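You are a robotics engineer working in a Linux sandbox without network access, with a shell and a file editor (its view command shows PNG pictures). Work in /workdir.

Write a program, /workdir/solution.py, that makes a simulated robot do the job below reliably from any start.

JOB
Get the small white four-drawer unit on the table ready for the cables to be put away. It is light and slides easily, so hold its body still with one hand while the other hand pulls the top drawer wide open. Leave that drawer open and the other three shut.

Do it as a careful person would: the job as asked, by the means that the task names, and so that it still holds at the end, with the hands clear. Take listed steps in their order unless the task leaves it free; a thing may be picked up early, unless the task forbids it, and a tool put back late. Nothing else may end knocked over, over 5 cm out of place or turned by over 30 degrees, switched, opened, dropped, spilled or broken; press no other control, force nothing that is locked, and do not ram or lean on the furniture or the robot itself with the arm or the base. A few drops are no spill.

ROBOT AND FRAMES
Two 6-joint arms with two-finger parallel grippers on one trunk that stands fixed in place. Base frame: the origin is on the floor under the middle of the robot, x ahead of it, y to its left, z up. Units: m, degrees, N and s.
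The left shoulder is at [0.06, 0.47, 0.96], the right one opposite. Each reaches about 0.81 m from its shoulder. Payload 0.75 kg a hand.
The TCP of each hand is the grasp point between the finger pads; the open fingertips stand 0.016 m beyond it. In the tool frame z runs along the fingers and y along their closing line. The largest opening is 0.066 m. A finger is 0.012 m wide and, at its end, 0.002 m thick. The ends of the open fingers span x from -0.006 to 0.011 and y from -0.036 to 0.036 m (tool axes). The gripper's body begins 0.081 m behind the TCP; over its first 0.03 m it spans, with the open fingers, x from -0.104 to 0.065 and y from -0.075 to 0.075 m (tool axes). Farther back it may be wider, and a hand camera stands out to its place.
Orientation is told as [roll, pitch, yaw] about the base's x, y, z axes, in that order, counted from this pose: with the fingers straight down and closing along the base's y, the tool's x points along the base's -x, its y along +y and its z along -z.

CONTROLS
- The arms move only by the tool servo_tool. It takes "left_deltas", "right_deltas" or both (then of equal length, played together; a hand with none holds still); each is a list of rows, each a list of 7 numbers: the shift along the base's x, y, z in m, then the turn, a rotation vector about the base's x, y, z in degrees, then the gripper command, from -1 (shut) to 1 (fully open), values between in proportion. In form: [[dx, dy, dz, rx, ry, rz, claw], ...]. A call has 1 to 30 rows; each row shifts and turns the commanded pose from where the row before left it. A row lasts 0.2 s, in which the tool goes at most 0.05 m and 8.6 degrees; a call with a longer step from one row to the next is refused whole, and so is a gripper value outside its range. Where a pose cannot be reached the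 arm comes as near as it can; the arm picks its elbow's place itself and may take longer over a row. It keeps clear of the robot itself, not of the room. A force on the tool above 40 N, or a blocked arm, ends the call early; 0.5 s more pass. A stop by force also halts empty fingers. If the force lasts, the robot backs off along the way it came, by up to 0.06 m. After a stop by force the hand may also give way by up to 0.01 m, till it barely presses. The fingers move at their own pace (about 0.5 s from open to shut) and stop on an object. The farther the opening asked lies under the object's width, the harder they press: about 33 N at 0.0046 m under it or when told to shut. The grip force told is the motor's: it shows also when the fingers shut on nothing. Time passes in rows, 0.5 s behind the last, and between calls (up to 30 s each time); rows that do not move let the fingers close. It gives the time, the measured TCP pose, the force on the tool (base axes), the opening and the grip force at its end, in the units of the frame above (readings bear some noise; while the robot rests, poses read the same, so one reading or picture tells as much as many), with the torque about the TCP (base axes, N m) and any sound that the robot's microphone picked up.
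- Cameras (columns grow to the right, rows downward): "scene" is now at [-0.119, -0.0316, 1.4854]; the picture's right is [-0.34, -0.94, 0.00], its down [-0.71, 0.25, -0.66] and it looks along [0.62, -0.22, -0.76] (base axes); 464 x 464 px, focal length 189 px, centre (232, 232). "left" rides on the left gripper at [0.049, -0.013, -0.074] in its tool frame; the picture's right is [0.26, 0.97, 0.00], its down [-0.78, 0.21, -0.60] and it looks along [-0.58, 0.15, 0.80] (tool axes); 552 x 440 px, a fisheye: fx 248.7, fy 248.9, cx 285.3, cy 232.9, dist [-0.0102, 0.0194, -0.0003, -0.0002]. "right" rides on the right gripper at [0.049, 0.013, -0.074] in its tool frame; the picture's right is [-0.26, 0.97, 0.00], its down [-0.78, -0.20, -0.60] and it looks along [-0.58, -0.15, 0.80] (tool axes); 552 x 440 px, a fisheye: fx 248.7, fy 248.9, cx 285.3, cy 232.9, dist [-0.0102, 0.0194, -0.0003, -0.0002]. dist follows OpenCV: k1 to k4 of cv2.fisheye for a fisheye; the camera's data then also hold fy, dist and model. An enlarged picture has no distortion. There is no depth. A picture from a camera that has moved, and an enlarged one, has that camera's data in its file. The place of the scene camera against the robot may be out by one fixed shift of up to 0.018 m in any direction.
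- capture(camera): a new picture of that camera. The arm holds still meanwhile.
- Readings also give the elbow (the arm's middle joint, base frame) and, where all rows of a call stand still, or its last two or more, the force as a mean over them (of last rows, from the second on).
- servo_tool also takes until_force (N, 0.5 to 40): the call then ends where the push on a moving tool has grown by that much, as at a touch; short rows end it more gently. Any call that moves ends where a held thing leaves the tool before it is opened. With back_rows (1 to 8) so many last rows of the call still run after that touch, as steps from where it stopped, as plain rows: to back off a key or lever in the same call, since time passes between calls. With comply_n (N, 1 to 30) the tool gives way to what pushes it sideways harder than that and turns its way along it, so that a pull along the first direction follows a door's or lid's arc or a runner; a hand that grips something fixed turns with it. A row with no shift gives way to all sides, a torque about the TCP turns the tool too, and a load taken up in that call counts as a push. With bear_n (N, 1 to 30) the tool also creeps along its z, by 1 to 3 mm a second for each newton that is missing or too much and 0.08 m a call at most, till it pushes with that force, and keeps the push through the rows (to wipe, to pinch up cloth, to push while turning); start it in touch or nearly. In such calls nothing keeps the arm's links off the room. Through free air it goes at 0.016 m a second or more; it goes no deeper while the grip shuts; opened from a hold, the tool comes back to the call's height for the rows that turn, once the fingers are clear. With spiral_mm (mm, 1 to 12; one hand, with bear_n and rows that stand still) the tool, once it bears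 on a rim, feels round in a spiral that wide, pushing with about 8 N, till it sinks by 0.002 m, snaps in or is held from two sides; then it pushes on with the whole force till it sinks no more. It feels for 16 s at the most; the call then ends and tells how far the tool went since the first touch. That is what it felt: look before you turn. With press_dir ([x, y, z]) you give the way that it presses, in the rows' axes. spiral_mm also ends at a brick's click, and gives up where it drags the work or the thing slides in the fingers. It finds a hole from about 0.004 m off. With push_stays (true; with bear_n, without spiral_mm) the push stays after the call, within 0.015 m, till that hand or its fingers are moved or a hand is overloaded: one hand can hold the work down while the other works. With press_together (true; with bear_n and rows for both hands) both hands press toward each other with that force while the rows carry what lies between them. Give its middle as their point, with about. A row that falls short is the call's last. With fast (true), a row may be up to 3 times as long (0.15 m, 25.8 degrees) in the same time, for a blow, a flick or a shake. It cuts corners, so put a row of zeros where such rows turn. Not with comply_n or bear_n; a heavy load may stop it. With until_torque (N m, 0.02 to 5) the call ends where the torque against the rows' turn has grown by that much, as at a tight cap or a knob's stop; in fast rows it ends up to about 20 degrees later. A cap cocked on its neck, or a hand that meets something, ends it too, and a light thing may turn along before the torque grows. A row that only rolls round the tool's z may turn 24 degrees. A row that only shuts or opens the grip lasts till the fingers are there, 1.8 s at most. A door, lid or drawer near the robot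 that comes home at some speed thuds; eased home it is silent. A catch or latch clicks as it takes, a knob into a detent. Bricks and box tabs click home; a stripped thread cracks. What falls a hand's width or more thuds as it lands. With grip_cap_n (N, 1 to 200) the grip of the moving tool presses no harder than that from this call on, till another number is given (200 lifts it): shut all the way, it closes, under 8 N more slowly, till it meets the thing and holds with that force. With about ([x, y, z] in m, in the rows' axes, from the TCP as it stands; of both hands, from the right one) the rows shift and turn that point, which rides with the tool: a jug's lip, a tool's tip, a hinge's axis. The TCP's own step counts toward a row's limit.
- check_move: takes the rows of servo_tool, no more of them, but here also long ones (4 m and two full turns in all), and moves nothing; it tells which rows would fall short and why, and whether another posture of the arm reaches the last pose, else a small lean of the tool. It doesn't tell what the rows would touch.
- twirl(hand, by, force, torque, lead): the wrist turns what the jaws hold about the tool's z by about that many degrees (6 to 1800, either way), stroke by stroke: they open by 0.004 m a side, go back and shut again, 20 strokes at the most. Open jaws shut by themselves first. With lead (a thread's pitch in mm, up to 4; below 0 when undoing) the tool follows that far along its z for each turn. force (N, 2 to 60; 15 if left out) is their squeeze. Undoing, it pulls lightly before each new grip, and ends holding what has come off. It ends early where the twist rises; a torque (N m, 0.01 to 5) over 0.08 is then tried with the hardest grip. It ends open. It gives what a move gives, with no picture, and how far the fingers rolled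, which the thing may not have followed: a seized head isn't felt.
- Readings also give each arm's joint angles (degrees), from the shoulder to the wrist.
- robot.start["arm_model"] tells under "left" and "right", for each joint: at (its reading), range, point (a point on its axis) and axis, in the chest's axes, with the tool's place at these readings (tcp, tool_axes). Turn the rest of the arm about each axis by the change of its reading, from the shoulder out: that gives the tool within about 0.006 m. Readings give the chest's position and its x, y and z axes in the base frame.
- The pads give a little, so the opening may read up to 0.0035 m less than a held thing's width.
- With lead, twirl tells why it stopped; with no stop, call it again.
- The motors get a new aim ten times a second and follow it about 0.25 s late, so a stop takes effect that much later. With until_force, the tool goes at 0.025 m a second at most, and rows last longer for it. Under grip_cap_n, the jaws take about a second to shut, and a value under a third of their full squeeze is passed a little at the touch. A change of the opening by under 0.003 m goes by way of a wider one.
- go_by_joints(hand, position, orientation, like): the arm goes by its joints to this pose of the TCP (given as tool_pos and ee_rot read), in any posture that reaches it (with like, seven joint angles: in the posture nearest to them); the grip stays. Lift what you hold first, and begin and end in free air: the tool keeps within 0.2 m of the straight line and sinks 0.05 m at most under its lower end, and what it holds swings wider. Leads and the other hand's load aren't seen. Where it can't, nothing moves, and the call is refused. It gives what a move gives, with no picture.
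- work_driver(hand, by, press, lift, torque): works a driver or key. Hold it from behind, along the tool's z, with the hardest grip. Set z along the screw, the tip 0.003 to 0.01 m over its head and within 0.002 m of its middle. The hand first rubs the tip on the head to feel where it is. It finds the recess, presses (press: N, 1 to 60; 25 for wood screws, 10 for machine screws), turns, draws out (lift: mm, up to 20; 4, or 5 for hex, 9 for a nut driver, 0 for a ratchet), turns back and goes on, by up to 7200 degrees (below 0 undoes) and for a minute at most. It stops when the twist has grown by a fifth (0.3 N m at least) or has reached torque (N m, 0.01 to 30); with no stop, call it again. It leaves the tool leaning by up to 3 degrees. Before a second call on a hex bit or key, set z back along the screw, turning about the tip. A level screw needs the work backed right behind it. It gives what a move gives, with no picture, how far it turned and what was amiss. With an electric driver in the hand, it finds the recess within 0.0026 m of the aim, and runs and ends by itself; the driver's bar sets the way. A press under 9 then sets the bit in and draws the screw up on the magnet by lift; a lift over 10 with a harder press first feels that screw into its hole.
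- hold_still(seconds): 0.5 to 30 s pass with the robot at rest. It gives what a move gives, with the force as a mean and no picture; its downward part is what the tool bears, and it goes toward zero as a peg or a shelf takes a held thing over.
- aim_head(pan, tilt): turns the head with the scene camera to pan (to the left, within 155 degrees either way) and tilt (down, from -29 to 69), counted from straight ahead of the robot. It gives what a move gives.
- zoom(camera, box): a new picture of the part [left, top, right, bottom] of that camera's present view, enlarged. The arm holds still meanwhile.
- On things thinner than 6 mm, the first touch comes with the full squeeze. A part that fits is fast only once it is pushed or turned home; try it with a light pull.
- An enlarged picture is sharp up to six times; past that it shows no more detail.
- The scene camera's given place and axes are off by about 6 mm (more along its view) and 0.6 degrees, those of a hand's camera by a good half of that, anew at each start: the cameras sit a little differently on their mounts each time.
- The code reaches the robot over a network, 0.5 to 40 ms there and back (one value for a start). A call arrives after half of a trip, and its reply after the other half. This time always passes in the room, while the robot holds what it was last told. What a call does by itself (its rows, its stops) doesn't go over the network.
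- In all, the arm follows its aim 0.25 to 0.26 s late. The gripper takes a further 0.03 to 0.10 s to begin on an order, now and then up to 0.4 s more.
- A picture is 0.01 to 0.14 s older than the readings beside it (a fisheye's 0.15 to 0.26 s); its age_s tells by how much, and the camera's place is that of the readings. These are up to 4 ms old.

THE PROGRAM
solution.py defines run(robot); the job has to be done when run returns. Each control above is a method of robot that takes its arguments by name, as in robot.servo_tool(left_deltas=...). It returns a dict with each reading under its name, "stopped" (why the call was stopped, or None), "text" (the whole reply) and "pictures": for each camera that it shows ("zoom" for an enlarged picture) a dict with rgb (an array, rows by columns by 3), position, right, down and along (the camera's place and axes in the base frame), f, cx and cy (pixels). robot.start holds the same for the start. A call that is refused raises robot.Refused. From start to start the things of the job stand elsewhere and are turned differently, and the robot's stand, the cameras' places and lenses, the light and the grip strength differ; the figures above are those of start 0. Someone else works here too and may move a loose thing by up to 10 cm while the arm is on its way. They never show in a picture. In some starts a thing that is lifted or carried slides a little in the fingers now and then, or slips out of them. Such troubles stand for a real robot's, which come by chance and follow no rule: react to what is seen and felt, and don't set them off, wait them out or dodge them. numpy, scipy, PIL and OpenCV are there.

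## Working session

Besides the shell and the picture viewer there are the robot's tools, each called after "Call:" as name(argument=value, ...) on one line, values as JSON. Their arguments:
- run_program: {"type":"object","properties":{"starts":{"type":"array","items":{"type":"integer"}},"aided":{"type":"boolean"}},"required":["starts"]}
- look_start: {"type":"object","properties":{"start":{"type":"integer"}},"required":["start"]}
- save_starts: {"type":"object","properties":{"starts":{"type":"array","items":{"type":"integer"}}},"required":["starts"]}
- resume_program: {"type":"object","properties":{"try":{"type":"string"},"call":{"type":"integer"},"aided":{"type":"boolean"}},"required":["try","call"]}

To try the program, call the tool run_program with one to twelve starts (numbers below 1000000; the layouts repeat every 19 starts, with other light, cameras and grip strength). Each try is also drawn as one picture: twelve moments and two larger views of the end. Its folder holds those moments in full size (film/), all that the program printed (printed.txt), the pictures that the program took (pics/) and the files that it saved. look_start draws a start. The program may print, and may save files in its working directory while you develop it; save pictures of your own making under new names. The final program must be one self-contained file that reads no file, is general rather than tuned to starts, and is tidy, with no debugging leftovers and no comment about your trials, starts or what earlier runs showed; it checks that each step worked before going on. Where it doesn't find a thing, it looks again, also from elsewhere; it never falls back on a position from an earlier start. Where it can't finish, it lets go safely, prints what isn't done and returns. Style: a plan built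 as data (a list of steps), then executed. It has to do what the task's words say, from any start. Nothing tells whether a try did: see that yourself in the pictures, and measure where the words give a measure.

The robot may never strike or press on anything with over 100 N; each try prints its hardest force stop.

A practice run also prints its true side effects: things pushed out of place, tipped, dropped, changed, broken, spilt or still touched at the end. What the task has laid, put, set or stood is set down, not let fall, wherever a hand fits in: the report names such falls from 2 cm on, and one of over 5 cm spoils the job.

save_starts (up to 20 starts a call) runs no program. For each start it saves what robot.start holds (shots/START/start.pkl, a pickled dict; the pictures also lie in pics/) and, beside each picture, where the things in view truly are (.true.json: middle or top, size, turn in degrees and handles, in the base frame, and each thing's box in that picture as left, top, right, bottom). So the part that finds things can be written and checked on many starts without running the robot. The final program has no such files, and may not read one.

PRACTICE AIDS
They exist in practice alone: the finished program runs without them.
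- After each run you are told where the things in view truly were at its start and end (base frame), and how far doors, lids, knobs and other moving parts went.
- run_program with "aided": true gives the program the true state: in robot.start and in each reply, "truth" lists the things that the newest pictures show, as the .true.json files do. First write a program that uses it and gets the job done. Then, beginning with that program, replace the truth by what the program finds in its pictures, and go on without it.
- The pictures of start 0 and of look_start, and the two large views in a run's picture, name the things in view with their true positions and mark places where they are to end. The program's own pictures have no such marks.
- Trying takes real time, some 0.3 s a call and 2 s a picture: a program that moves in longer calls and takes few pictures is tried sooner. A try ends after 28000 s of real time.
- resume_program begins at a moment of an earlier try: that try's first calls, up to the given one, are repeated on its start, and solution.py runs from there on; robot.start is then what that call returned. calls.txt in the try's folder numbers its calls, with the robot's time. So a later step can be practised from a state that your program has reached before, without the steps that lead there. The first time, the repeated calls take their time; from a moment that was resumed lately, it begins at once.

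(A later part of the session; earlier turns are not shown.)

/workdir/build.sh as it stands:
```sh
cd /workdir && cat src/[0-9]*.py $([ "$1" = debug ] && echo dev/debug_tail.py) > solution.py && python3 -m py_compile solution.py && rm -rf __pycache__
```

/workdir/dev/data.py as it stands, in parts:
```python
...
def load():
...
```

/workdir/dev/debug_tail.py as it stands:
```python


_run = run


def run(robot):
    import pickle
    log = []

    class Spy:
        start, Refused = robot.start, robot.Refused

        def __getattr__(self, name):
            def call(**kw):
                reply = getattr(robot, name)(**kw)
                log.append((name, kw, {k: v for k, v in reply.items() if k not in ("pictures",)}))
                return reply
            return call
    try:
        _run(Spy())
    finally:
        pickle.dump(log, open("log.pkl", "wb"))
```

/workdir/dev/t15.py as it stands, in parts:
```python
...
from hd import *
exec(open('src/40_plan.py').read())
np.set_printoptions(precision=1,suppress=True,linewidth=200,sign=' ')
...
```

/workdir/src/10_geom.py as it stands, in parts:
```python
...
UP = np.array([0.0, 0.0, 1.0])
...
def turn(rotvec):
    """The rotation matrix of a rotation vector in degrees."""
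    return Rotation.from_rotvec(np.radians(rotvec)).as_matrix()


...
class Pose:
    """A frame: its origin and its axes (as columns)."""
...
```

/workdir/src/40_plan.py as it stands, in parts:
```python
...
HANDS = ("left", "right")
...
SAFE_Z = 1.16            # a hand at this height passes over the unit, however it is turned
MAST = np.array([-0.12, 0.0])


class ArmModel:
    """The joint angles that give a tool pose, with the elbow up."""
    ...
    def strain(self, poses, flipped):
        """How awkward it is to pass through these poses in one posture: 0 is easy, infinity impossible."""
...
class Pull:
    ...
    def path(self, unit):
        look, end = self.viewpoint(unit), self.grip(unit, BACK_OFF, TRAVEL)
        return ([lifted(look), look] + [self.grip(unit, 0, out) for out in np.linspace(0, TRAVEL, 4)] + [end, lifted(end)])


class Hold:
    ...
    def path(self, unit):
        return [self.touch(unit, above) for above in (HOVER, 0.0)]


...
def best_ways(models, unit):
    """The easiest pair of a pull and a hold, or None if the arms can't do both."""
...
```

```bash
cd /workdir && cat dev/tp.py | head -40; cat > dev/t25.py <<'EOF'
import sys,os; os.environ['OMP_NUM_THREADS']='1'; os.environ['OPENBLAS_NUM_THREADS']='1'; sys.path.insert(0,'dev')
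import pickle,glob,time
for f in ['10_geom','20_model','40_plan']: exec(open(f'src/{f}.py').read())
from multiprocessing import Pool
st=pickle.load(open(sorted(glob.glob('shots/*/start.pkl'))[0],'rb'))
M={h:ArmModel(st,h) for h in HANDS}
def job(a):
    x,y,d=a; u=Pose([x,y,.75],turn(UP*d)); w=best_ways(M,u)
    if not w: return '   --  '
    c=M[w[0].hand].strain(w[0].path(u),w[0].flipped)+M[w[1].hand].strain(w[1].path(u),False)
    return '%s%3d%3.0f'%(w[0].hand[0],w[0].swing,c*10)
D=list(range(30,331,30)); P=[(x,y) for x in (.33,.43,.53,.63) for y in (-.16,0,.12)]
with Pool() as p: R=p.map(job,[(x,y,d) for x,y in P for d in D])
print(' '*11,' '.join('%7d'%d for d in D))
for i,(x,y) in enumerate(P): print('%5.2f %5.2f'%(x,y),'|'.join(R[i*len(D):(i+1)*len(D)]))
EOF
time python3 dev/t25.py
```

```text
import sys,time,pickle; sys.path.insert(0,'dev')
for f in ['10_geom','20_model','30_vision','40_plan']: exec(open(f'src/{f}.py').read())
import kin
np.set_printoptions(precision=0,suppress=True,linewidth=200)
L=[(.348,-.06,-75),(.409,.028,-87),(.499,.042,161),(.491,.012,166),(.459,-.013,-51),(.629,.032,-125),(.369,.09,-43),(.453,.012,73),(.435,.033,82),(.574,.029,-67),(.343,-.08,78),(.464,.004,159),(.335,.005,76),(.413,-.065,-121),(.541,.004,86),(.569,-.001,157),(.404,.057,179),(.406,-.16,105),(.529,.028,177)]
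st=pickle.load(open('shots/0/start.pkl','rb')); M={h:ArmModel(st,h) for h in HANDS}
if __name__=='__main__':
  for i,(x,y,d) in enumerate(L):
    u=Pose([x,y,.75],turn(UP*d)); t=time.time(); w=best_ways(M,u); t=time.time()-t
    wb=best_ways(M,u.moved(rotvec=UP*180))
    if not w: print(i,'none'); continue
    p,h=w; m=M[p.hand]; P=p.path(u); q=m.joints(P[2],p.flipped)
    a,R,_,_=kin.Kin(st,p.hand).fk(q); assert np.abs(a-P[2].origin).max()<.002 and np.abs(R-P[2].axes).max()<.01
    print(i,p.hand,p.swing,p.roll,p.flipped,'%.2f'%m.strain(P,p.flipped),m.joints(P[0],p.flipped),q,m.joints(P[-2],p.flipped),'| hold',h.spot,h.lean,'%.2f'%M[h.hand].strain(h.path(u),False),'back ok' if wb else '','%.1f'%t)
                 30      60      90     120     150     180     210     240     270     300     330
 0.33 -0.16    --  |l 15  1|l  0  0|l 10  1|l-35  2|r 25  3|   --  |   --  |r-20  5|r-30  3|   --  
 0.33  0.00 l 55  1|l 25  3|l  0  0|l 35  3|l -5  1|l-50  7|r  5  1|r-35  3|r  0  0|r-25  3|r-55  1
 0.33  0.12 l 55  8|l 25  4|l 15  3|   --  |   --  |l-30  1|r 25  2|r-20  0|r  0  0|r-20  1|r-55 10
 0.43 -0.16    --  |l 30  1|l  0  0|l-10  0|l-20  1|r 15  2|   --  |r  5  5|r-15  1|r-50  3|   --  
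 0.43  0.00    --  |l 35  1|l  0  0|l-20  1|l  0  0|r 45  3|r  0  0|r 20  1|r  0  0|r-35  1|   --  
 0.43  0.12    --  |l 45  2|l 10  1|l-10  2|l 15  5|l-25  1|r 15  0|r 15  1|r  0  0|r-30  0|   --  
 0.53 -0.16    --  |l 55  4|l  5  0|l  0  0|l-10  0|l-50  2|   --  |   --  |r  0  8|r-55  5|   --  
 0.53  0.00    --  |l 45  3|l  0  0|l -5  0|l  5  0|r 35  1|r -5  0|r  5  0|r  0  0|r-45  3|   --  
 0.53  0.12    --  |l 50  2|l  0  2|l  0  2|l 25  5|r 45  3|r  5  0|r  0  0|r -5  0|r-50  4|   --  
 0.63 -0.16    --  |   --  |l 30  2|l  0  0|l -5  0|l-40  3|   --  |   --  |   --  |   --  |   --  
 0.63  0.00    --  |   --  |l 15  1|l  0  2|l  0  1|r 15  2|r  0  1|r  0  2|r-15  1|   --  |   --  
 0.63  0.12    --  |   --  |   --  |   --  |   --  |r 30  1|r  0  0|r  0  0|r-25  1|   --  |   --  
real	0m30.091s
user	0m56.733s
sys	0m0.162s
```

```bash
cd /workdir && cp src/60_job.py dev/60_debug.py && sed -i '/# DEBUG$/d' src/60_job.py && python3 - <<'EOF'
p='src/40_plan.py'; s=open(p).read()
s=s.replace("MAST = np.array([-0.12, 0.0])\n","MAST = np.array([-0.12, 0.0])    # the post that carries the head\n")
open(p,'w').write(s)
EOF
sh build.sh && wc solution.py && grep -nE "DEBUG|open\(|pickle|truth|print" solution.py; python3 - <<'EOF'
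import ast,re
src=open('/workdir/solution.py').read(); t=ast.parse(src)
names=set()
for n in ast.walk(t):
    if isinstance(n,(ast.FunctionDef,ast.ClassDef)): names.add(n.name)
for n in t.body:
    if isinstance(n,ast.Assign):
        for x in ast.walk(n.targets[0]):
            if isinstance(x,ast.Name): names.add(x.id)
for n in ast.walk(t):
    if isinstance(n,ast.Attribute) and isinstance(n.ctx,ast.Store): names.add(n.attr)
print('unused:',[n for n in names if len(re.findall(r'\b'+n+r'\b',src))<2])
print('longest line',max(map(len,src.splitlines())))
EOF
python3 -m pyflakes solution.py 2>&1 | head; sed -n '/the job$/,$p' solution.py
```

```text
  894  5249 43423 solution.py
875:            print(f"Couldn't {CLEAR}: {setback}.")
876:    print("Not done: " + "; ".join(steps_left) + ".")
888:            print(f"Couldn't {step.name}: {setback}.")
894:    print(f"Done: the top drawer stands about {job.out:.2f} m open.")
unused: []
longest line 124
python3.13: No module named pyflakes
# ---------------------------------------------------------------- the job

HOLD_FORCE = 12
GRIP_OPENING = 0.024             # passes over the handle and under the drawer's lip
HANDLE_WIDTHS = (0.005, 0.016)   # what the grip reads on the handle
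SHUT, WIDE_OPEN = 0.004, 0.125   # the top drawer is out by less than the one, or by more than the other
PULL_TO = 0.145                  # just short of its stop
LOOKOUTS = [(0, 47, 0.45), (22, 47, 0.55), (-22, 47, 0.55), (0, 35, 0.55)]    # the head's pan and tilt, the hands' y
GLANCES = [(0, 0, 0), (0, -0.03, 0.015), (0, 0.03, -0.015)]                   # shifts of the pulling hand's first look


def heading(unit):
    return np.degrees(np.arctan2(unit.axes[1, 0], unit.axes[0, 0]))


def upright(unit, eye):
    """The unit standing level on the table, in line with where its top shows from `eye`."""
    top = unit.to_base(UP * HEIGHT)
    top -= 0.75 * (top - eye) * (top[2] - TABLE_Z - HEIGHT) / (top[2] - eye[2])
    return Pose([*top[:2], TABLE_Z], turn(UP * heading(unit)))


def alike(a, b, distance, degrees):
    """Whether two poses of the unit have its handle in the same place and its front the same way."""
    return (np.linalg.norm(a.to_base(HANDLE) - b.to_base(HANDLE)) < distance
            and abs((heading(a) - heading(b) + 180) % 360 - 180) < degrees)


class Job:
    """What is known so far, and the steps."""

    def __init__(self, robot):
        self.rig = Rig(robot)
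        self.sightings = []        # each pose in which the scene camera found the unit
        self.bare_ends = []        # those at which the hand then saw no drawer front
        self.unit = None           # where the unit stands
        self.front = None          # the same, as the pulling hand sees it, but moving with the top drawer
        self.out = 0.0             # how far the top drawer is open
        self.deeper = 0.0          # added to the grip's depth after a miss
        self.pull = self.hold = self.puller = self.holder = None

    # ---- looking and checking

    def sight_unit(self):
        """Clears the hands and gives the scene camera's view and the unit in it, likeliest front first."""
        for pan, tilt, y in LOOKOUTS:
            self.clear_hands(y)
            self.rig.call("aim_head", pan=pan, tilt=tilt)
            view = self.rig.scene_view(turn(UP * pan) @ [0.47, 0, 0.87], 0.48)
            unit, _ = max((settle_body(view, guess) for guess in top_candidates(view)), key=lambda fit: fit[1])
            middle = unit.to_base(UP * HEIGHT / 2)
            view = self.rig.scene_view(middle, 0.21 / np.linalg.norm(middle - view.camera.origin))
            unit, share = settle_body(view, unit)
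            if share > 0.6:
                ends = [unit, unit.moved(rotvec=unit.axes[:, 2] * 180)]
                return view, sorted(ends, key=lambda end: -self.likely_front(view, end))
        raise Setback("the drawer unit isn't to be seen")

    def likely_front(self, view, end):
        if self.front is not None:
            return end.axes[:, 0] @ self.front.axes[:, 0]
        bare = sum(alike(upright(end, view.camera.origin), other, 0.03, 10) for other in self.bare_ends)
        return front_evidence(view, end) - 10 * bare

    def spot_front(self, guess, reach, turns=(0, -4, 4)):
        """The top drawer's front as the pulling hand sees it near the guess, or None."""
        view = self.puller.view()
        if self.out > SHUT:
            return next(iter(find_label(view, guess, reach)), None)
        front, share = find_front(view, guess, reach, turns)
        return front if share > 0.6 else None

    def follow_front(self, reach):
        """Looks for the top drawer's front again, and notes where it is."""
        front = self.spot_front(self.front, reach)
        if front is None:
            raise Setback("the top drawer's front isn't where it was")
        if self.out > SHUT:
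            self.out += (front.to_base(HANDLE) - self.front.to_base(HANDLE)) @ self.unit.axes[:, 0]
        self.front = front

    def note_slide(self, by):
        self.out += by
        self.front = self.front.moved(by * self.unit.axes[:, 0])

    def check_unmoved(self):
        front = self.spot_front(self.front, 0.021)
        if front is None or not alike(front, self.front, 0.02, 12):
            raise Setback("the unit no longer stands where it stood")
        self.front = front

    def check_hold(self):
        height = self.holder.tool().origin[2] - self.hold.touch(self.unit).origin[2]
        if abs(height) > 0.02 or not self.holder.reading("still pressing with"):
            raise Setback("the holding hand doesn't press on the unit's top")

    def has_handle(self):
        return HANDLE_WIDTHS[0] < self.puller.reading("grip_width") < HANDLE_WIDTHS[1]

    def check_grip(self):
        width = self.puller.reading("grip_width")
        if not self.has_handle():
            self.deeper = np.clip(self.deeper + (0.002 if width < HANDLE_WIDTHS[1] else -0.002), -0.004, 0.004)
            raise Miss(f"the fingers aren't on the handle, they read {width:.3f} m")

    # ---- getting clear

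    def back_off(self):
        """Takes the fingers off the handle, if they are at it."""
        if self.puller and self.puller.opening < FULL_OPENING:
            self.puller.set_opening(GRIP_OPENING)
            tool = self.puller.tool()
            self.puller.glide(tool.moved(-BACK_OFF / 2 * tool.axes[:, 2]), 0.006)
            self.puller.set_opening(FULL_OPENING)

    def park(self, arm, y):
        """Draws a hand back from the unit, and takes it up and aside with the fingers down."""
        tool = arm.tool()
        rise = TABLE_Z + HEIGHT + HOVER - tool.to_base(FINGERTIP)[2]
        place = Pose([0.30, y if arm.hand == "left" else -y, 1.14], FINGERS_DOWN)
        if tool.axes[2, 2] < -0.3:
            if rise > 0.03:
                arm.move(tool.moved(rise * UP), 0.01, within=0.015)
            arm.move(place, 0.04, within=0.03)
        else:
            if rise > 0:
                arm.move(tool.moved(-BACK_OFF / 2 * tool.axes[:, 2]), 0.01, exact=True)
            arm.move(lifted(arm.tool()), within=0.03, exact=True)
            arm.swing_to(place, False)

    def clear_hands(self, y=LOOKOUTS[0][2]):
        self.back_off()
        for arm in sorted(self.rig.arms.values(), key=lambda arm: arm is not self.puller):
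            self.park(arm, y)

    # ---- the steps

    def find_unit(self):
        view, ends = self.sight_unit()
        models = {hand: arm.model for hand, arm in self.rig.arms.items()}
        for end in ends if self.front is None else ends[:1]:
            unit = upright(end, view.camera.origin)
            ways = best_ways(models, unit)
            if ways:
                self.unit, (self.pull, self.hold) = unit, ways
                self.puller, self.holder = (self.rig.arms[way.hand] for way in ways)
                return
        raise Setback("the arms can't both reach the unit")

    def face_drawer(self):
        sighting = self.unit
        repeats = sum(alike(sighting, earlier, 0.015, 3) for earlier in self.sightings)
        self.sightings.append(sighting)
        viewpoint = self.pull.viewpoint(sighting, self.out).moved(sighting.axes @ GLANCES[repeats % len(GLANCES)])
        self.puller.set_opening(FULL_OPENING)
        self.puller.swing_to(lifted(viewpoint), self.pull.flipped)
        self.puller.move(viewpoint, within=0.01, exact=True)
        expected = sighting.moved(self.out * sighting.axes[:, 0])
        front = self.spot_front(expected, 0.1, (0, -6, 6, -12, 12))
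        if front is None:
            self.bare_ends.append(sighting)
            raise Setback("the hand sees no drawer front there")
        self.front = front
        if alike(front, expected, 0.045, 10):
            self.unit = sighting.moved((front.to_base(HANDLE) - expected.to_base(HANDLE)) * [0.5, 0.5, 0])
        elif not repeats:
            raise Setback("the unit doesn't stand as the scene camera saw it")

    def hold_body(self):
        self.holder.opening = 0.0
        self.holder.move(self.hold.touch(self.unit, HOVER))
        self.check_unmoved()
        self.holder.move(self.hold.touch(self.unit, 0.025), 0.008, within=0.015)
        self.holder.play(np.zeros((20, 6)), bear_n=HOLD_FORCE, push_stays=True, press_dir=[0, 0, -1])
        self.check_hold()
        self.check_unmoved()

    def grip_handle(self):
        self.back_off()
        for back in (0.06, 0.025, 0.025):
            self.puller.move(self.pull.grip(self.front, back), 0.012, within=0.003, exact=True)
            self.follow_front(0.03 if back > 0.05 else 0.015)
            if np.linalg.norm(self.pull.grip(self.front, 0.025).origin - self.puller.tool().origin) < 0.004:
                break
        self.check_hold()
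        self.puller.set_opening(GRIP_OPENING)
        if self.out > SHUT:    # its distance is less sure, but an open drawer gives way to the fingertips
            self.note_slide(-min(self.out, 0.008))
        self.puller.glide(self.pull.grip(self.front, -self.deeper), 0.005)
        self.puller.set_opening(0.0)
        self.check_grip()

    def pull_drawer(self):
        way, distance = self.unit.axes[:, 0], PULL_TO - self.out
        start, stretches = self.puller.tool(), 1 + int(abs(distance) / 0.05)
        for part in np.arange(1, stretches + 1) / stretches:
            before = self.puller.tool().origin
            try:
                self.puller.glide(start.moved(part * distance * way), 0.005)
            finally:    # a handle that was lost on the way is reckoned to have come half of it
                self.note_slide((self.puller.tool().origin - before) @ way * (1 if self.has_handle() else 0.5))
            self.check_grip()
            self.check_hold()

    def release_handle(self):
        self.back_off()
        self.follow_front(0.021)
        if self.out < WIDE_OPEN:
            raise Miss(f"the top drawer is out by only {self.out:.3f} m")

    def check_result(self):
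        view, (unit, _) = self.sight_unit()
        drift = upright(unit, view.camera.origin).origin - self.sightings[-1].origin
        seen = drawer_opening(self.rig.scene_view(unit.to_base(HANDLE + [0.09, 0, 0]), 0.22), unit)
        self.out = np.clip(seen or self.out - drift @ unit.axes[:, 0], 0.0, TRAVEL)
        if self.out < WIDE_OPEN:
            raise Miss(f"the top drawer is out by only {self.out:.3f} m")


# Each step names the one to go back to after a setback, and the one after a miss.
Step = namedtuple("Step", "name action after_setback after_miss", defaults=[None])
FIND, GRIP = "find the unit", "grip the top drawer's handle"
CLEAR, CONFIRM = "take both hands away", "confirm that the drawer stands open"
PLAN = [
    Step(FIND, Job.find_unit, FIND),
    Step("face its top drawer", Job.face_drawer, FIND),
    Step("hold its body still", Job.hold_body, FIND),
    Step(GRIP, Job.grip_handle, FIND, GRIP),
    Step("pull the top drawer wide open", Job.pull_drawer, FIND, GRIP),
    Step("let go of the handle", Job.release_handle, FIND, GRIP),
    Step(CLEAR, Job.clear_hands, CLEAR),
    Step(CONFIRM, Job.check_result, CONFIRM, FIND),
]
MOST_SETBACKS = 8


def give_up(job, steps_left):
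    for _ in range(3):
        try:
            job.clear_hands()
            break
        except Setback as setback:
            print(f"Couldn't {CLEAR}: {setback}.")
    print("Not done: " + "; ".join(steps_left) + ".")


def run(robot):
    job, names = Job(robot), [step.name for step in PLAN]
    index = setbacks = 0
    while index < len(PLAN):
        step = PLAN[index]
        try:
            step.action(job)
            index += 1
        except Setback as setback:
            print(f"Couldn't {step.name}: {setback}.")
            setbacks += 1
            if setbacks == MOST_SETBACKS:
                give_up(job, names[index:])
                return
            index = names.index(step.after_miss if isinstance(setback, Miss) else step.after_setback)
    print(f"Done: the top drawer stands about {job.out:.2f} m open.")
```

Call:
run_program(starts=[100,101,102,103,104,105,106,107,108,109])

```text
start 100: the program ran to its end; ended at 104 s after 54 calls; force stops 0; side effects: none; picture: runs/019_start100/film.png
truly, at the start (base frame, m): mini drawer unit middle [0.629, 0.032, 0.864], turned -35.0 degrees; top mini drawer middle [0.618, 0.017, 0.927], slid to 0.0 (shut 0.0, open 0.15); second mini drawer middle [0.618, 0.017, 0.874], slid to 0.0 (shut 0.0, open 0.15); third mini drawer middle [0.618, 0.017, 0.822], slid to 0.0 (shut 0.0, open 0.15); bottom mini drawer middle [0.618, 0.017, 0.769], slid to 0.0 (shut 0.0, open 0.15); beige cable usb-a plug middle [0.503, 0.338, 0.754], turned 132.0 degrees; beige cable middle [0.594, 0.266, 0.753]; thick white cable usb-a plug middle [0.619, 0.269, 0.754], turned -88.0 degrees; black phone middle [0.644, -0.18, 0.754], turned 82.0 degrees
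truly, at the end (base frame, m): mini drawer unit middle [0.628, 0.032, 0.864], turned -35.0 degrees; top mini drawer middle [0.531, -0.106, 0.927], slid to 0.15 (shut 0.0, open 0.15); grey cable middle [0.489, 0.479, 0.753]
truly, parts that move: top mini drawer slides from 0 (shut) to 150 (open) mm: 0 at the start, 0 to 150 on the way, 150 at the end; second mini drawer slides from 0 (shut) to 150 (open) mm: 0 at the start, 0 to 0.1 on the way, 0.1 at the end; third mini drawer slides from 0 (shut) to 150 (open) mm: 0 at the start, 0 to 0.2 on the way, 0.2 at the end; bottom mini drawer slides from 0 (shut) to 150 (open) mm: 0 at the start, 0 to 0.3 on the way, 0.3 at the end; station power switch turns from -12 (shut) to 12 (open) degrees: -12 at the start, -12 to -12 on the way, -12 at the end
Done: the top drawer stands about 0.15 m open.

start 101: the program ran to its end; ended at 86 s after 52 calls; force stops 0; side effects: none; picture: runs/019_start101/film.png
truly, at the start (base frame, m): mini drawer unit middle [0.369, 0.09, 0.864], turned 47.0 degrees; top mini drawer middle [0.383, 0.077, 0.927], slid to 0.0 (shut 0.0, open 0.15); second mini drawer middle [0.383, 0.077, 0.874], slid to 0.0 (shut 0.0, open 0.15); third mini drawer middle [0.383, 0.077, 0.822], slid to 0.0 (shut 0.0, open 0.15); bottom mini drawer middle [0.383, 0.077, 0.769], slid to 0.0 (shut 0.0, open 0.15); beige cable usb-a plug middle [0.554, 0.388, 0.754], turned 132.0 degrees
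truly, at the end (base frame, m): mini drawer unit middle [0.37, 0.088, 0.864], turned 46.0 degrees; top mini drawer middle [0.486, -0.024, 0.927], slid to 0.1422 (shut 0.0, open 0.15)
truly, parts that move: top mini drawer slides from 0 (shut) to 150 (open) mm: 0 at the start, 0 to 142.2 on the way, 142.2 at the end; second mini drawer slides from 0 (shut) to 150 (open) mm: 0 at the start, 0 to 0.1 on the way, 0 at the end; third mini drawer slides from 0 (shut) to 150 (open) mm: 0 at the start, 0 to 0.2 on the way, 0.2 at the end; bottom mini drawer slides from 0 (shut) to 150 (open) mm: 0 at the start, 0 to 0.3 on the way, 0.2 at the end
Done: the top drawer stands about 0.14 m open.

start 102: the program ran to its end; ended at 82 s after 52 calls; force stops 0; side effects: none; picture: runs/019_start102/film.png
truly, at the start (base frame, m): mini drawer unit middle [0.453, 0.012, 0.864], turned 163.0 degrees; top mini drawer middle [0.458, 0.03, 0.927], slid to 0.0 (shut 0.0, open 0.15); second mini drawer middle [0.458, 0.03, 0.874], slid to 0.0 (shut 0.0, open 0.15); third mini drawer middle [0.458, 0.03, 0.822], slid to 0.0 (shut 0.0, open 0.15); bottom mini drawer middle [0.458, 0.03, 0.769], slid to 0.0 (shut 0.0, open 0.15)
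truly, at the end (base frame, m): mini drawer unit middle [0.452, 0.012, 0.864], turned 163.0 degrees; top mini drawer middle [0.5, 0.168, 0.927], slid to 0.1445 (shut 0.0, open 0.15); grey cable middle [0.489, 0.479, 0.753]
truly, parts that move: top mini drawer slides from 0 (shut) to 150 (open) mm: 0 at the start, 0 to 144.5 on the way, 144.5 at the end; second mini drawer slides from 0 (shut) to 150 (open) mm: 0 at the start, 0 to 0 on the way, 0 at the end; third mini drawer slides from 0 (shut) to 150 (open) mm: 0 at the start, 0 to 0.1 on the way, 0 at the end; bottom mini drawer slides from 0 (shut) to 150 (open) mm: 0 at the start, 0 to 0.3 on the way, 0 at the end
Done: the top drawer stands about 0.14 m open.

start 103: the program ran to its end; ended at 83 s after 52 calls; force stops 0; side effects: none; picture: runs/019_start103/film.png
truly, at the start (base frame, m): mini drawer unit middle [0.435, 0.033, 0.864], turned 172.0 degrees; top mini drawer middle [0.438, 0.052, 0.927], slid to 0.0 (shut 0.0, open 0.15); second mini drawer middle [0.438, 0.052, 0.874], slid to 0.0 (shut 0.0, open 0.15); third mini drawer middle [0.438, 0.052, 0.822], slid to 0.0 (shut 0.0, open 0.15); bottom mini drawer middle [0.438, 0.052, 0.769], slid to 0.0 (shut 0.0, open 0.15); beige cable usb-a plug middle [0.553, 0.338, 0.754], turned 132.0 degrees; grey cable middle [0.539, 0.479, 0.753]; beige cable usb-c plug middle [0.627, 0.353, 0.753], turned -104.0 degrees; ivory cable middle [0.602, 0.448, 0.752]; beige cable middle [0.644, 0.266, 0.753]
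truly, at the end (base frame, m): mini drawer unit middle [0.436, 0.034, 0.864], turned 172.0 degrees; top mini drawer middle [0.458, 0.195, 0.927], slid to 0.1438 (shut 0.0, open 0.15)
truly, parts that move: top mini drawer slides from 0 (shut) to 150 (open) mm: 0 at the start, 0 to 143.8 on the way, 143.8 at the end; second mini drawer slides from 0 (shut) to 150 (open) mm: 0 at the start, 0 to 0 on the way, 0 at the end; third mini drawer slides from 0 (shut) to 150 (open) mm: 0 at the start, 0 to 0.1 on the way, 0 at the end; bottom mini drawer slides from 0 (shut) to 150 (open) mm: 0 at the start, 0 to 0.2 on the way, 0 at the end
Done: the top drawer stands about 0.14 m open.

start 104: the program ran to its end; ended at 86 s after 53 calls; force stops 0; side effects: none; picture: runs/019_start104/film.png
truly, at the start (base frame, m): mini drawer unit middle [0.574, 0.029, 0.864], turned 23.0 degrees; top mini drawer middle [0.581, 0.012, 0.927], slid to 0.0 (shut 0.0, open 0.15); thin white cable usb-c plug middle [0.527, 0.658, 0.753], turned 4.0 degrees; thin white cable middle [0.56, 0.607, 0.752]; grey cable usb-a plug middle [0.566, 0.621, 0.754], turned -89.0 degrees; second mini drawer middle [0.581, 0.012, 0.874], slid to 0.0 (shut 0.0, open 0.15); third mini drawer middle [0.581, 0.012, 0.822], slid to 0.0 (shut 0.0, open 0.15); grey cable middle [0.539, 0.479, 0.753]; ivory cable usb-c plug middle [0.631, 0.599, 0.753], turned 27.0 degrees; bottom mini drawer middle [0.581, 0.012, 0.769], slid to 0.0 (shut 0.0, open 0.15); ivory cable middle [0.602, 0.447, 0.752]; black phone middle [0.694, -0.181, 0.754], turned 82.0 degrees
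truly, at the end (base frame, m): mini drawer unit middle [0.574, 0.03, 0.864], turned 23.0 degrees; top mini drawer middle [0.64, -0.121, 0.927], slid to 0.1466 (shut 0.0, open 0.15)
truly, parts that move: top mini drawer slides from 0 (shut) to 150 (open) mm: 0 at the start, 0 to 146.6 on the way, 146.6 at the end; second mini drawer slides from 0 (shut) to 150 (open) mm: 0 at the start, 0 to 0.2 on the way, 0.2 at the end; third mini drawer slides from 0 (shut) to 150 (open) mm: 0 at the start, 0 to 0.4 on the way, 0.2 at the end; bottom mini drawer slides from 0 (shut) to 150 (open) mm: 0 at the start, 0 to 0.6 on the way, -0 at the end; station power switch turns from -12 (shut) to 12 (open) degrees: -12 at the start, -12 to -12 on the way, -12 at the end
Done: the top drawer stands about 0.14 m open.

start 105: the program ran to its end; ended at 83 s after 52 calls; force stops 0; side effects: none; picture: runs/019_start105/film.png
truly, at the start (base frame, m): mini drawer unit middle [0.343, -0.08, 0.864], turned 168.0 degrees; top mini drawer middle [0.347, -0.062, 0.927], slid to 0.0 (shut 0.0, open 0.15); second mini drawer middle [0.347, -0.062, 0.874], slid to 0.0 (shut 0.0, open 0.15); third mini drawer middle [0.347, -0.062, 0.822], slid to 0.0 (shut 0.0, open 0.15); bottom mini drawer middle [0.347, -0.062, 0.769], slid to 0.0 (shut 0.0, open 0.15); beige cable usb-a plug middle [0.503, 0.288, 0.754], turned 132.0 degrees; beige cable middle [0.594, 0.216, 0.753]; beige cable usb-c plug middle [0.577, 0.303, 0.753], turned -104.0 degrees; grey cable middle [0.489, 0.429, 0.753]; thick white cable usb-a plug middle [0.619, 0.219, 0.754], turned -88.0 degrees; ivory cable middle [0.552, 0.398, 0.752]; ivory cable usb-a plug middle [0.639, 0.298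, 0.754], turned -106.0 degrees; thick white cable middle [0.654, 0.234, 0.754]
truly, at the end (base frame, m): mini drawer unit middle [0.342, -0.081, 0.864], turned 168.0 degrees; top mini drawer middle [0.377, 0.08, 0.927], slid to 0.1451 (shut 0.0, open 0.15); grey cable middle [0.489, 0.429, 0.753]
truly, parts that move: top mini drawer slides from 0 (shut) to 150 (open) mm: 0 at the start, 0 to 145.1 on the way, 145.1 at the end; second mini drawer slides from 0 (shut) to 150 (open) mm: 0 at the start, 0 to 0.1 on the way, 0.1 at the end; third mini drawer slides from 0 (shut) to 150 (open) mm: 0 at the start, 0 to 0.3 on the way, 0.3 at the end; bottom mini drawer slides from 0 (shut) to 150 (open) mm: 0 at the start, 0 to 0.4 on the way, 0.3 at the end
Done: the top drawer stands about 0.15 m open.

start 106: the program ran to its end; ended at 95 s after 56 calls; force stops 0; side effects: none; picture: runs/019_start106/film.png
truly, at the start (base frame, m): mini drawer unit middle [0.464, 0.004, 0.864], turned -111.0 degrees; top mini drawer middle [0.446, 0.01, 0.927], slid to 0.0 (shut 0.0, open 0.15); second mini drawer middle [0.446, 0.01, 0.874], slid to 0.0 (shut 0.0, open 0.15); third mini drawer middle [0.446, 0.01, 0.822], slid to 0.0 (shut 0.0, open 0.15); bottom mini drawer middle [0.446, 0.01, 0.769], slid to 0.0 (shut 0.0, open 0.15); beige cable usb-a plug middle [0.504, 0.338, 0.754], turned 132.0 degrees
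truly, at the end (base frame, m): mini drawer unit middle [0.465, 0.005, 0.864], turned -112.0 degrees; top mini drawer middle [0.312, 0.067, 0.927], slid to 0.1466 (shut 0.0, open 0.15); grey cable middle [0.489, 0.479, 0.753]
truly, parts that move: top mini drawer slides from 0 (shut) to 150 (open) mm: 0 at the start, 0 to 146.6 on the way, 146.6 at the end; second mini drawer slides from 0 (shut) to 150 (open) mm: 0 at the start, 0 to 0.1 on the way, 0.1 at the end; third mini drawer slides from 0 (shut) to 150 (open) mm: 0 at the start, 0 to 0.4 on the way, 0.4 at the end; bottom mini drawer slides from 0 (shut) to 150 (open) mm: 0 at the start, 0 to 1.5 on the way, 1.5 at the end
Done: the top drawer stands about 0.15 m open.

start 107: the program ran to its end; ended at 84 s after 54 calls; force stops 0; side effects: none; picture: runs/019_start107/film.png
truly, at the start (base frame, m): mini drawer unit middle [0.335, 0.005, 0.864], turned 166.0 degrees; top mini drawer middle [0.34, 0.023, 0.927], slid to 0.0 (shut 0.0, open 0.15); second mini drawer middle [0.34, 0.023, 0.874], slid to 0.0 (shut 0.0, open 0.15); third mini drawer middle [0.34, 0.023, 0.822], slid to 0.0 (shut 0.0, open 0.15); bottom mini drawer middle [0.34, 0.023, 0.769], slid to 0.0 (shut 0.0, open 0.15); beige cable usb-a plug middle [0.504, 0.388, 0.754], turned 132.0 degrees; beige cable middle [0.594, 0.316, 0.753]
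truly, at the end (base frame, m): mini drawer unit middle [0.336, 0.006, 0.864], turned 166.0 degrees; top mini drawer middle [0.375, 0.165, 0.927], slid to 0.1451 (shut 0.0, open 0.15); grey cable middle [0.489, 0.529, 0.753]; beige cable usb-a plug middle [0.504, 0.388, 0.754], turned 132.0 degrees
truly, parts that move: top mini drawer slides from 0 (shut) to 150 (open) mm: 0 at the start, 0 to 145.1 on the way, 145.1 at the end; second mini drawer slides from 0 (shut) to 150 (open) mm: 0 at the start, 0 to 0.3 on the way, 0.3 at the end; third mini drawer slides from 0 (shut) to 150 (open) mm: 0 at the start, 0 to 0.4 on the way, 0.4 at the end; bottom mini drawer slides from 0 (shut) to 150 (open) mm: 0 at the start, 0 to 1.1 on the way, 0.4 at the end
Done: the top drawer stands about 0.14 m open.

start 108: the program ran to its end; ended at 81 s after 52 calls; force stops 0; side effects: none; picture: runs/019_start108/film.png
truly, at the start (base frame, m): mini drawer unit middle [0.414, -0.065, 0.864], turned -31.0 degrees; top mini drawer middle [0.404, -0.081, 0.927], slid to 0.0 (shut 0.0, open 0.15); grey cable middle [0.539, 0.429, 0.753]; thin white cable middle [0.56, 0.557, 0.752]; thin white cable usb-c plug middle [0.527, 0.608, 0.753], turned 4.0 degrees; grey cable usb-a plug middle [0.566, 0.571, 0.754], turned -88.0 degrees; ivory cable middle [0.602, 0.398, 0.752]; ivory cable usb-c plug middle [0.631, 0.549, 0.753], turned 27.0 degrees; second mini drawer middle [0.404, -0.081, 0.874], slid to 0.0 (shut 0.0, open 0.15); thick white cable usb-c plug middle [0.647, 0.33, 0.753], turned -42.0 degrees
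truly, at the end (base frame, m): mini drawer unit middle [0.416, -0.065, 0.864], turned -30.0 degrees; top mini drawer middle [0.334, -0.206, 0.927], slid to 0.1445 (shut 0.0, open 0.15)
truly, parts that move: top mini drawer slides from 0 (shut) to 150 (open) mm: 0 at the start, 0 to 145.5 on the way, 144.5 at the end; second mini drawer slides from 0 (shut) to 150 (open) mm: 0 at the start, 0 to 0 on the way, 0 at the end; third mini drawer slides from 0 (shut) to 150 (open) mm: 0 at the start, 0 to 0 on the way, 0 at the end; bottom mini drawer slides from 0 (shut) to 150 (open) mm: 0 at the start, 0 to 0.2 on the way, 0 at the end
Done: the top drawer stands about 0.14 m open.

start 109: the program ran to its end; ended at 90 s after 55 calls; force stops 0; side effects: none; picture: runs/019_start109/film.png
truly, at the start (base frame, m): mini drawer unit middle [0.541, 0.004, 0.864], turned 176.0 degrees; top mini drawer middle [0.543, 0.023, 0.927], slid to 0.0 (shut 0.0, open 0.15); second mini drawer middle [0.543, 0.023, 0.874], slid to 0.0 (shut 0.0, open 0.15); third mini drawer middle [0.543, 0.023, 0.822], slid to 0.0 (shut 0.0, open 0.15); beige cable usb-a plug middle [0.503, 0.338, 0.754], turned 132.0 degrees
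truly, at the end (base frame, m): mini drawer unit middle [0.541, 0.004, 0.864], turned 176.0 degrees; top mini drawer middle [0.552, 0.166, 0.927], slid to 0.1429 (shut 0.0, open 0.15); grey cable middle [0.489, 0.479, 0.753]; beige cable usb-a plug middle [0.503, 0.338, 0.754], turned 132.0 degrees
truly, parts that move: top mini drawer slides from 0 (shut) to 150 (open) mm: 0 at the start, 0 to 142.9 on the way, 142.9 at the end; second mini drawer slides from 0 (shut) to 150 (open) mm: 0 at the start, 0 to 0.1 on the way, 0.1 at the end; third mini drawer slides from 0 (shut) to 150 (open) mm: 0 at the start, 0 to 0.4 on the way, 0.4 at the end; bottom mini drawer slides from 0 (shut) to 150 (open) mm: 0 at the start, 0 to 0.8 on the way, 0.6 at the end
Done: the top drawer stands about 0.14 m open.
```

Call:
run_program(starts=[110,111,112,113,114,115,116,117,118])

```text
start 110: the program ran to its end; ended at 91 s after 52 calls; force stops 0; side effects: none; picture: runs/020_start110/film.png
truly, at the start (base frame, m): mini drawer unit middle [0.569, -0.001, 0.864], turned -113.0 degrees; top mini drawer middle [0.552, 0.006, 0.927], slid to 0.0 (shut 0.0, open 0.15); second mini drawer middle [0.552, 0.006, 0.874], slid to 0.0 (shut 0.0, open 0.15); beige cable usb-a plug middle [0.503, 0.288, 0.754], turned 132.0 degrees; third mini drawer middle [0.552, 0.006, 0.822], slid to 0.0 (shut 0.0, open 0.15); beige cable middle [0.594, 0.216, 0.753]; beige cable usb-c plug middle [0.577, 0.303, 0.753], turned -104.0 degrees; bottom mini drawer middle [0.552, 0.006, 0.769], slid to 0.0 (shut 0.0, open 0.15); thick white cable usb-a plug middle [0.619, 0.219, 0.754], turned -88.0 degrees; grey cable middle [0.489, 0.429, 0.753]; thick white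 cable usb-c plug middle [0.597, 0.33, 0.753], turned -42.0 degrees; ivory cable middle [0.552, 0.398, 0.752]; ivory cable usb-a plug middle [0.639, 0.298, 0.754], turned -106.0 degrees; thick white cable middle [0.654, 0.234, 0.754]; black phone middle [0.644, -0.23, 0.754], turned 82.0 degrees
truly, at the end (base frame, m): mini drawer unit middle [0.569, -0.001, 0.864], turned -113.0 degrees; top mini drawer middle [0.419, 0.064, 0.927], slid to 0.1453 (shut 0.0, open 0.15); grey cable middle [0.489, 0.429, 0.753]
truly, parts that move: top mini drawer slides from 0 (shut) to 150 (open) mm: 0 at the start, 0 to 145.3 on the way, 145.3 at the end; second mini drawer slides from 0 (shut) to 150 (open) mm: 0 at the start, 0 to 0 on the way, -0 at the end; third mini drawer slides from 0 (shut) to 150 (open) mm: 0 at the start, 0 to 0 on the way, -0 at the end; bottom mini drawer slides from 0 (shut) to 150 (open) mm: 0 at the start, 0 to 0 on the way, -0 at the end
Done: the top drawer stands about 0.15 m open.

start 111: the program ran to its end; ended at 104 s after 53 calls; force stops 0; side effects: none; picture: runs/020_start111/film.png
truly, at the start (base frame, m): mini drawer unit middle [0.404, 0.057, 0.864], turned -91.0 degrees; top mini drawer middle [0.385, 0.057, 0.927], slid to 0.0 (shut 0.0, open 0.15); second mini drawer middle [0.385, 0.057, 0.874], slid to 0.0 (shut 0.0, open 0.15); third mini drawer middle [0.385, 0.057, 0.822], slid to 0.0 (shut 0.0, open 0.15); bottom mini drawer middle [0.385, 0.057, 0.769], slid to 0.0 (shut 0.0, open 0.15); beige cable usb-a plug middle [0.503, 0.338, 0.754], turned 132.0 degrees; beige cable middle [0.594, 0.266, 0.753]; beige cable usb-c plug middle [0.577, 0.353, 0.753], turned -104.0 degrees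; thick white cable usb-a plug middle [0.619, 0.269, 0.754], turned -88.0 degrees; grey cable middle [0.489, 0.479, 0.753]
truly, at the end (base frame, m): mini drawer unit middle [0.404, 0.058, 0.864], turned -92.0 degrees; top mini drawer middle [0.243, 0.062, 0.927], slid to 0.1428 (shut 0.0, open 0.15); grey cable middle [0.489, 0.479, 0.753]
truly, parts that move: top mini drawer slides from 0 (shut) to 150 (open) mm: 0 at the start, 0 to 142.8 on the way, 142.8 at the end; second mini drawer slides from 0 (shut) to 150 (open) mm: 0 at the start, 0 to 0.1 on the way, 0.1 at the end; third mini drawer slides from 0 (shut) to 150 (open) mm: 0 at the start, 0 to 0.4 on the way, 0.4 at the end; bottom mini drawer slides from 0 (shut) to 150 (open) mm: 0 at the start, 0 to 1 on the way, 1 at the end
Done: the top drawer stands about 0.15 m open.

start 112: the program ran to its end; ended at 83 s after 54 calls; force stops 0; side effects: none; picture: runs/020_start112/film.png
truly, at the start (base frame, m): mini drawer unit middle [0.406, -0.16, 0.864], turned -165.0 degrees; top mini drawer middle [0.402, -0.142, 0.927], slid to 0.0 (shut 0.0, open 0.15); second mini drawer middle [0.402, -0.142, 0.874], slid to 0.0 (shut 0.0, open 0.15); third mini drawer middle [0.402, -0.142, 0.822], slid to 0.0 (shut 0.0, open 0.15); bottom mini drawer middle [0.402, -0.142, 0.769], slid to 0.0 (shut 0.0, open 0.15)
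truly, at the end (base frame, m): mini drawer unit middle [0.406, -0.159, 0.864], turned -166.0 degrees; top mini drawer middle [0.365, 0.004, 0.927], slid to 0.15 (shut 0.0, open 0.15); second mini drawer middle [0.402, -0.141, 0.874], slid to 0.0 (shut 0.0, open 0.15)
truly, parts that move: top mini drawer slides from 0 (shut) to 150 (open) mm: 0 at the start, 0 to 150 on the way, 150 at the end; second mini drawer slides from 0 (shut) to 150 (open) mm: 0 at the start, 0 to 0 on the way, 0 at the end; third mini drawer slides from 0 (shut) to 150 (open) mm: 0 at the start, 0 to 0.2 on the way, 0.2 at the end; bottom mini drawer slides from 0 (shut) to 150 (open) mm: 0 at the start, 0 to 0.5 on the way, 0.5 at the end
Done: the top drawer stands about 0.15 m open.

start 113: the program ran to its end; ended at 100 s after 58 calls; force stops 0; side effects: none; picture: runs/020_start113/film.png
truly, at the start (base frame, m): mini drawer unit middle [0.529, 0.028, 0.864], turned -93.0 degrees; top mini drawer middle [0.51, 0.029, 0.927], slid to 0.0 (shut 0.0, open 0.15); second mini drawer middle [0.51, 0.029, 0.874], slid to 0.0 (shut 0.0, open 0.15); third mini drawer middle [0.51, 0.029, 0.822], slid to 0.0 (shut 0.0, open 0.15); bottom mini drawer middle [0.51, 0.029, 0.769], slid to 0.0 (shut 0.0, open 0.15); beige cable usb-a plug middle [0.503, 0.338, 0.754], turned 132.0 degrees; beige cable middle [0.594, 0.266, 0.753]; black phone middle [0.644, -0.18, 0.754], turned 82.0 degrees; thick white cable usb-a plug middle [0.619, 0.269, 0.754], turned -88.0 degrees; beige cable usb-c plug middle [0.577, 0.353, 0.753], turned -104.0 degrees
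truly, at the end (base frame, m): mini drawer unit middle [0.529, 0.029, 0.864], turned -93.0 degrees; top mini drawer middle [0.365, 0.038, 0.927], slid to 0.1447 (shut 0.0, open 0.15); grey cable middle [0.489, 0.479, 0.753]
truly, parts that move: top mini drawer slides from 0 (shut) to 150 (open) mm: 0 at the start, 0 to 144.7 on the way, 144.7 at the end; second mini drawer slides from 0 (shut) to 150 (open) mm: 0 at the start, 0 to 0 on the way, 0 at the end; third mini drawer slides from 0 (shut) to 150 (open) mm: 0 at the start, 0 to 0 on the way, 0 at the end; bottom mini drawer slides from 0 (shut) to 150 (open) mm: 0 at the start, 0 to 0 on the way, 0 at the end
Done: the top drawer stands about 0.15 m open.

start 114: the program ran to its end; ended at 123 s after 82 calls; force stops 0; side effects: none; picture: runs/020_start114/film.png
truly, at the start (base frame, m): mini drawer unit middle [0.348, -0.06, 0.864], turned 15.0 degrees; top mini drawer middle [0.352, -0.078, 0.927], slid to 0.0 (shut 0.0, open 0.15); grey cable middle [0.489, 0.479, 0.753]; ivory cable middle [0.552, 0.448, 0.752]; beige cable usb-a plug middle [0.503, 0.338, 0.754], turned 132.0 degrees; second mini drawer middle [0.352, -0.078, 0.874], slid to 0.0 (shut 0.0, open 0.15); thin white cable middle [0.51, 0.607, 0.752]; grey cable usb-a plug middle [0.516, 0.621, 0.754], turned -88.0 degrees; thin white cable usb-c plug middle [0.477, 0.658, 0.753], turned 4.0 degrees; beige cable usb-c plug middle [0.577, 0.353, 0.753], turned -104.0 degrees; thick white cable usb-c plug middle [0.597, 0.38, 0.753], turned -42.0 degrees; ivory cable usb-c plug middle [0.581, 0.599, 0.753], turned 27.0 degrees; grey cable usb-c plug middle [0.627, 0.529, 0.753], turned 131.0 degrees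; third mini drawer middle [0.352, -0.078, 0.822], slid to 0.0 (shut 0.0, open 0.15); ivory cable usb-a plug middle [0.639, 0.348, 0.754], turned -106.0 degrees; beige cable middle [0.594, 0.266, 0.753]
truly, at the end (base frame, m): mini drawer unit middle [0.346, -0.061, 0.864], turned 14.0 degrees; top mini drawer middle [0.386, -0.226, 0.927], slid to 0.15 (shut 0.0, open 0.15); grey cable middle [0.489, 0.479, 0.753]
truly, parts that move: top mini drawer slides from 0 (shut) to 150 (open) mm: 0 at the start, 0 to 150 on the way, 150 at the end; second mini drawer slides from 0 (shut) to 150 (open) mm: 0 at the start, 0 to 0 on the way, 0 at the end; third mini drawer slides from 0 (shut) to 150 (open) mm: 0 at the start, 0 to 0.4 on the way, 0 at the end; bottom mini drawer slides from 0 (shut) to 150 (open) mm: 0 at the start, 0 to 0.4 on the way, 0 at the end
Couldn't face its top drawer: the unit doesn't stand as the scene camera saw it.
Couldn't pull the top drawer wide open: the fingers aren't on the handle, they read 0.000 m.
Done: the top drawer stands about 0.15 m open.

start 115: the program ran to its end; ended at 93 s after 57 calls; force stops 0; side effects: none; picture: runs/020_start115/film.png
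truly, at the start (base frame, m): mini drawer unit middle [0.409, 0.028, 0.864], turned 3.0 degrees; top mini drawer middle [0.41, 0.009, 0.927], slid to 0.0 (shut 0.0, open 0.15); second mini drawer middle [0.41, 0.009, 0.874], slid to 0.0 (shut 0.0, open 0.15); third mini drawer middle [0.41, 0.009, 0.822], slid to 0.0 (shut 0.0, open 0.15); bottom mini drawer middle [0.41, 0.009, 0.769], slid to 0.0 (shut 0.0, open 0.15)
truly, at the end (base frame, m): mini drawer unit middle [0.409, 0.027, 0.864], turned 3.0 degrees; top mini drawer middle [0.419, -0.137, 0.927], slid to 0.1456 (shut 0.0, open 0.15)
truly, parts that move: top mini drawer slides from 0 (shut) to 150 (open) mm: 0 at the start, 0 to 145.6 on the way, 145.6 at the end; second mini drawer slides from 0 (shut) to 150 (open) mm: 0 at the start, 0 to 0 on the way, 0 at the end; third mini drawer slides from 0 (shut) to 150 (open) mm: 0 at the start, 0 to 0.2 on the way, 0 at the end; bottom mini drawer slides from 0 (shut) to 150 (open) mm: 0 at the start, 0 to 0.2 on the way, 0 at the end
Done: the top drawer stands about 0.15 m open.

start 116: the program ran to its end; ended at 94 s after 51 calls; force stops 0; side effects: none; picture: runs/020_start116/film.png
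truly, at the start (base frame, m): mini drawer unit middle [0.499, 0.042, 0.864], turned -109.0 degrees; top mini drawer middle [0.481, 0.048, 0.927], slid to 0.0 (shut 0.0, open 0.15); second mini drawer middle [0.481, 0.048, 0.874], slid to 0.0 (shut 0.0, open 0.15); third mini drawer middle [0.481, 0.048, 0.822], slid to 0.0 (shut 0.0, open 0.15); beige cable usb-a plug middle [0.503, 0.388, 0.754], turned 132.0 degrees; bottom mini drawer middle [0.481, 0.048, 0.769], slid to 0.0 (shut 0.0, open 0.15); beige cable middle [0.594, 0.316, 0.753]; beige cable usb-c plug middle [0.577, 0.403, 0.753], turned -104.0 degrees; thick white cable usb-a plug middle [0.619, 0.319, 0.754], turned -88.0 degrees; thick white cable usb-c plug middle [0.597, 0.43, 0.753], turned -42.0 degrees; thick white cable middle [0.654, 0.334, 0.754]; ivory cable usb-a plug middle [0.639, 0.398, 0.754], turned -106.0 degrees; grey cable middle [0.489, 0.529, 0.753]; ivory cable middle [0.552, 0.498, 0.752]
truly, at the end (base frame, m): mini drawer unit middle [0.499, 0.042, 0.864], turned -109.0 degrees; top mini drawer middle [0.345, 0.095, 0.927], slid to 0.1442 (shut 0.0, open 0.15); grey cable middle [0.489, 0.529, 0.753]; beige cable usb-a plug middle [0.503, 0.388, 0.754], turned 132.0 degrees
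truly, parts that move: top mini drawer slides from 0 (shut) to 150 (open) mm: 0 at the start, 0 to 144.2 on the way, 144.2 at the end; second mini drawer slides from 0 (shut) to 150 (open) mm: 0 at the start, 0 to 0 on the way, 0 at the end; third mini drawer slides from 0 (shut) to 150 (open) mm: 0 at the start, 0 to 0 on the way, 0 at the end; bottom mini drawer slides from 0 (shut) to 150 (open) mm: 0 at the start, 0 to 0.1 on the way, 0.1 at the end
Done: the top drawer stands about 0.15 m open.

start 117: the program ran to its end; ended at 92 s after 55 calls; force stops 0; side effects: none; picture: runs/020_start117/film.png
truly, at the start (base frame, m): mini drawer unit middle [0.491, 0.012, 0.864], turned -104.0 degrees; top mini drawer middle [0.473, 0.017, 0.927], slid to 0.0 (shut 0.0, open 0.15); second mini drawer middle [0.473, 0.017, 0.874], slid to 0.0 (shut 0.0, open 0.15); third mini drawer middle [0.473, 0.017, 0.822], slid to 0.0 (shut 0.0, open 0.15); beige cable usb-a plug middle [0.504, 0.288, 0.754], turned 132.0 degrees; bottom mini drawer middle [0.473, 0.017, 0.769], slid to 0.0 (shut 0.0, open 0.15); beige cable usb-c plug middle [0.577, 0.303, 0.753], turned -104.0 degrees; beige cable middle [0.594, 0.216, 0.753]; grey cable middle [0.489, 0.429, 0.753]; ivory cable middle [0.552, 0.397, 0.752]; thick white cable usb-a plug middle [0.619, 0.219, 0.754], turned -88.0 degrees; ivory cable usb-a plug middle [0.639, 0.298, 0.754], turned -106.0 degrees; thick white cable middle [0.654, 0.234, 0.754]
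truly, at the end (base frame, m): mini drawer unit middle [0.491, 0.012, 0.864], turned -104.0 degrees; top mini drawer middle [0.331, 0.053, 0.927], slid to 0.1463 (shut 0.0, open 0.15); grey cable middle [0.489, 0.429, 0.753]
truly, parts that move: top mini drawer slides from 0 (shut) to 150 (open) mm: 0 at the start, 0 to 146.3 on the way, 146.3 at the end; second mini drawer slides from 0 (shut) to 150 (open) mm: 0 at the start, 0 to 0 on the way, 0 at the end; third mini drawer slides from 0 (shut) to 150 (open) mm: 0 at the start, 0 to 0.1 on the way, 0.1 at the end; bottom mini drawer slides from 0 (shut) to 150 (open) mm: 0 at the start, 0 to 0.7 on the way, 0.7 at the end
Done: the top drawer stands about 0.15 m open.

start 118: the program ran to its end; ended at 89 s after 53 calls; force stops 0; side effects: none; picture: runs/020_start118/film.png
truly, at the start (base frame, m): mini drawer unit middle [0.459, -0.013, 0.864], turned 39.0 degrees; top mini drawer middle [0.471, -0.027, 0.927], slid to 0.0 (shut 0.0, open 0.15); second mini drawer middle [0.471, -0.027, 0.874], slid to 0.0 (shut 0.0, open 0.15); third mini drawer middle [0.471, -0.027, 0.822], slid to 0.0 (shut 0.0, open 0.15); bottom mini drawer middle [0.471, -0.027, 0.769], slid to 0.0 (shut 0.0, open 0.15); black phone middle [0.644, -0.23, 0.754], turned 82.0 degrees; blue phone middle [0.653, -0.32, 0.754], turned 94.0 degrees; power bank middle [0.637, -0.427, 0.757], turned 88.0 degrees
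truly, at the end (base frame, m): mini drawer unit middle [0.459, -0.013, 0.864], turned 39.0 degrees; top mini drawer middle [0.561, -0.14, 0.927], slid to 0.1438 (shut 0.0, open 0.15); grey cable middle [0.489, 0.429, 0.753]
truly, parts that move: top mini drawer slides from 0 (shut) to 150 (open) mm: 0 at the start, 0 to 143.8 on the way, 143.8 at the end; second mini drawer slides from 0 (shut) to 150 (open) mm: 0 at the start, 0 to 0.2 on the way, 0.2 at the end; third mini drawer slides from 0 (shut) to 150 (open) mm: 0 at the start, 0 to 0.3 on the way, 0.3 at the end; bottom mini drawer slides from 0 (shut) to 150 (open) mm: 0 at the start, 0 to 0.5 on the way, -0 at the end; station power switch turns from -12 (shut) to 12 (open) degrees: -12 at the start, -12 to -12 on the way, -12 at the end
Done: the top drawer stands about 0.14 m open.
```

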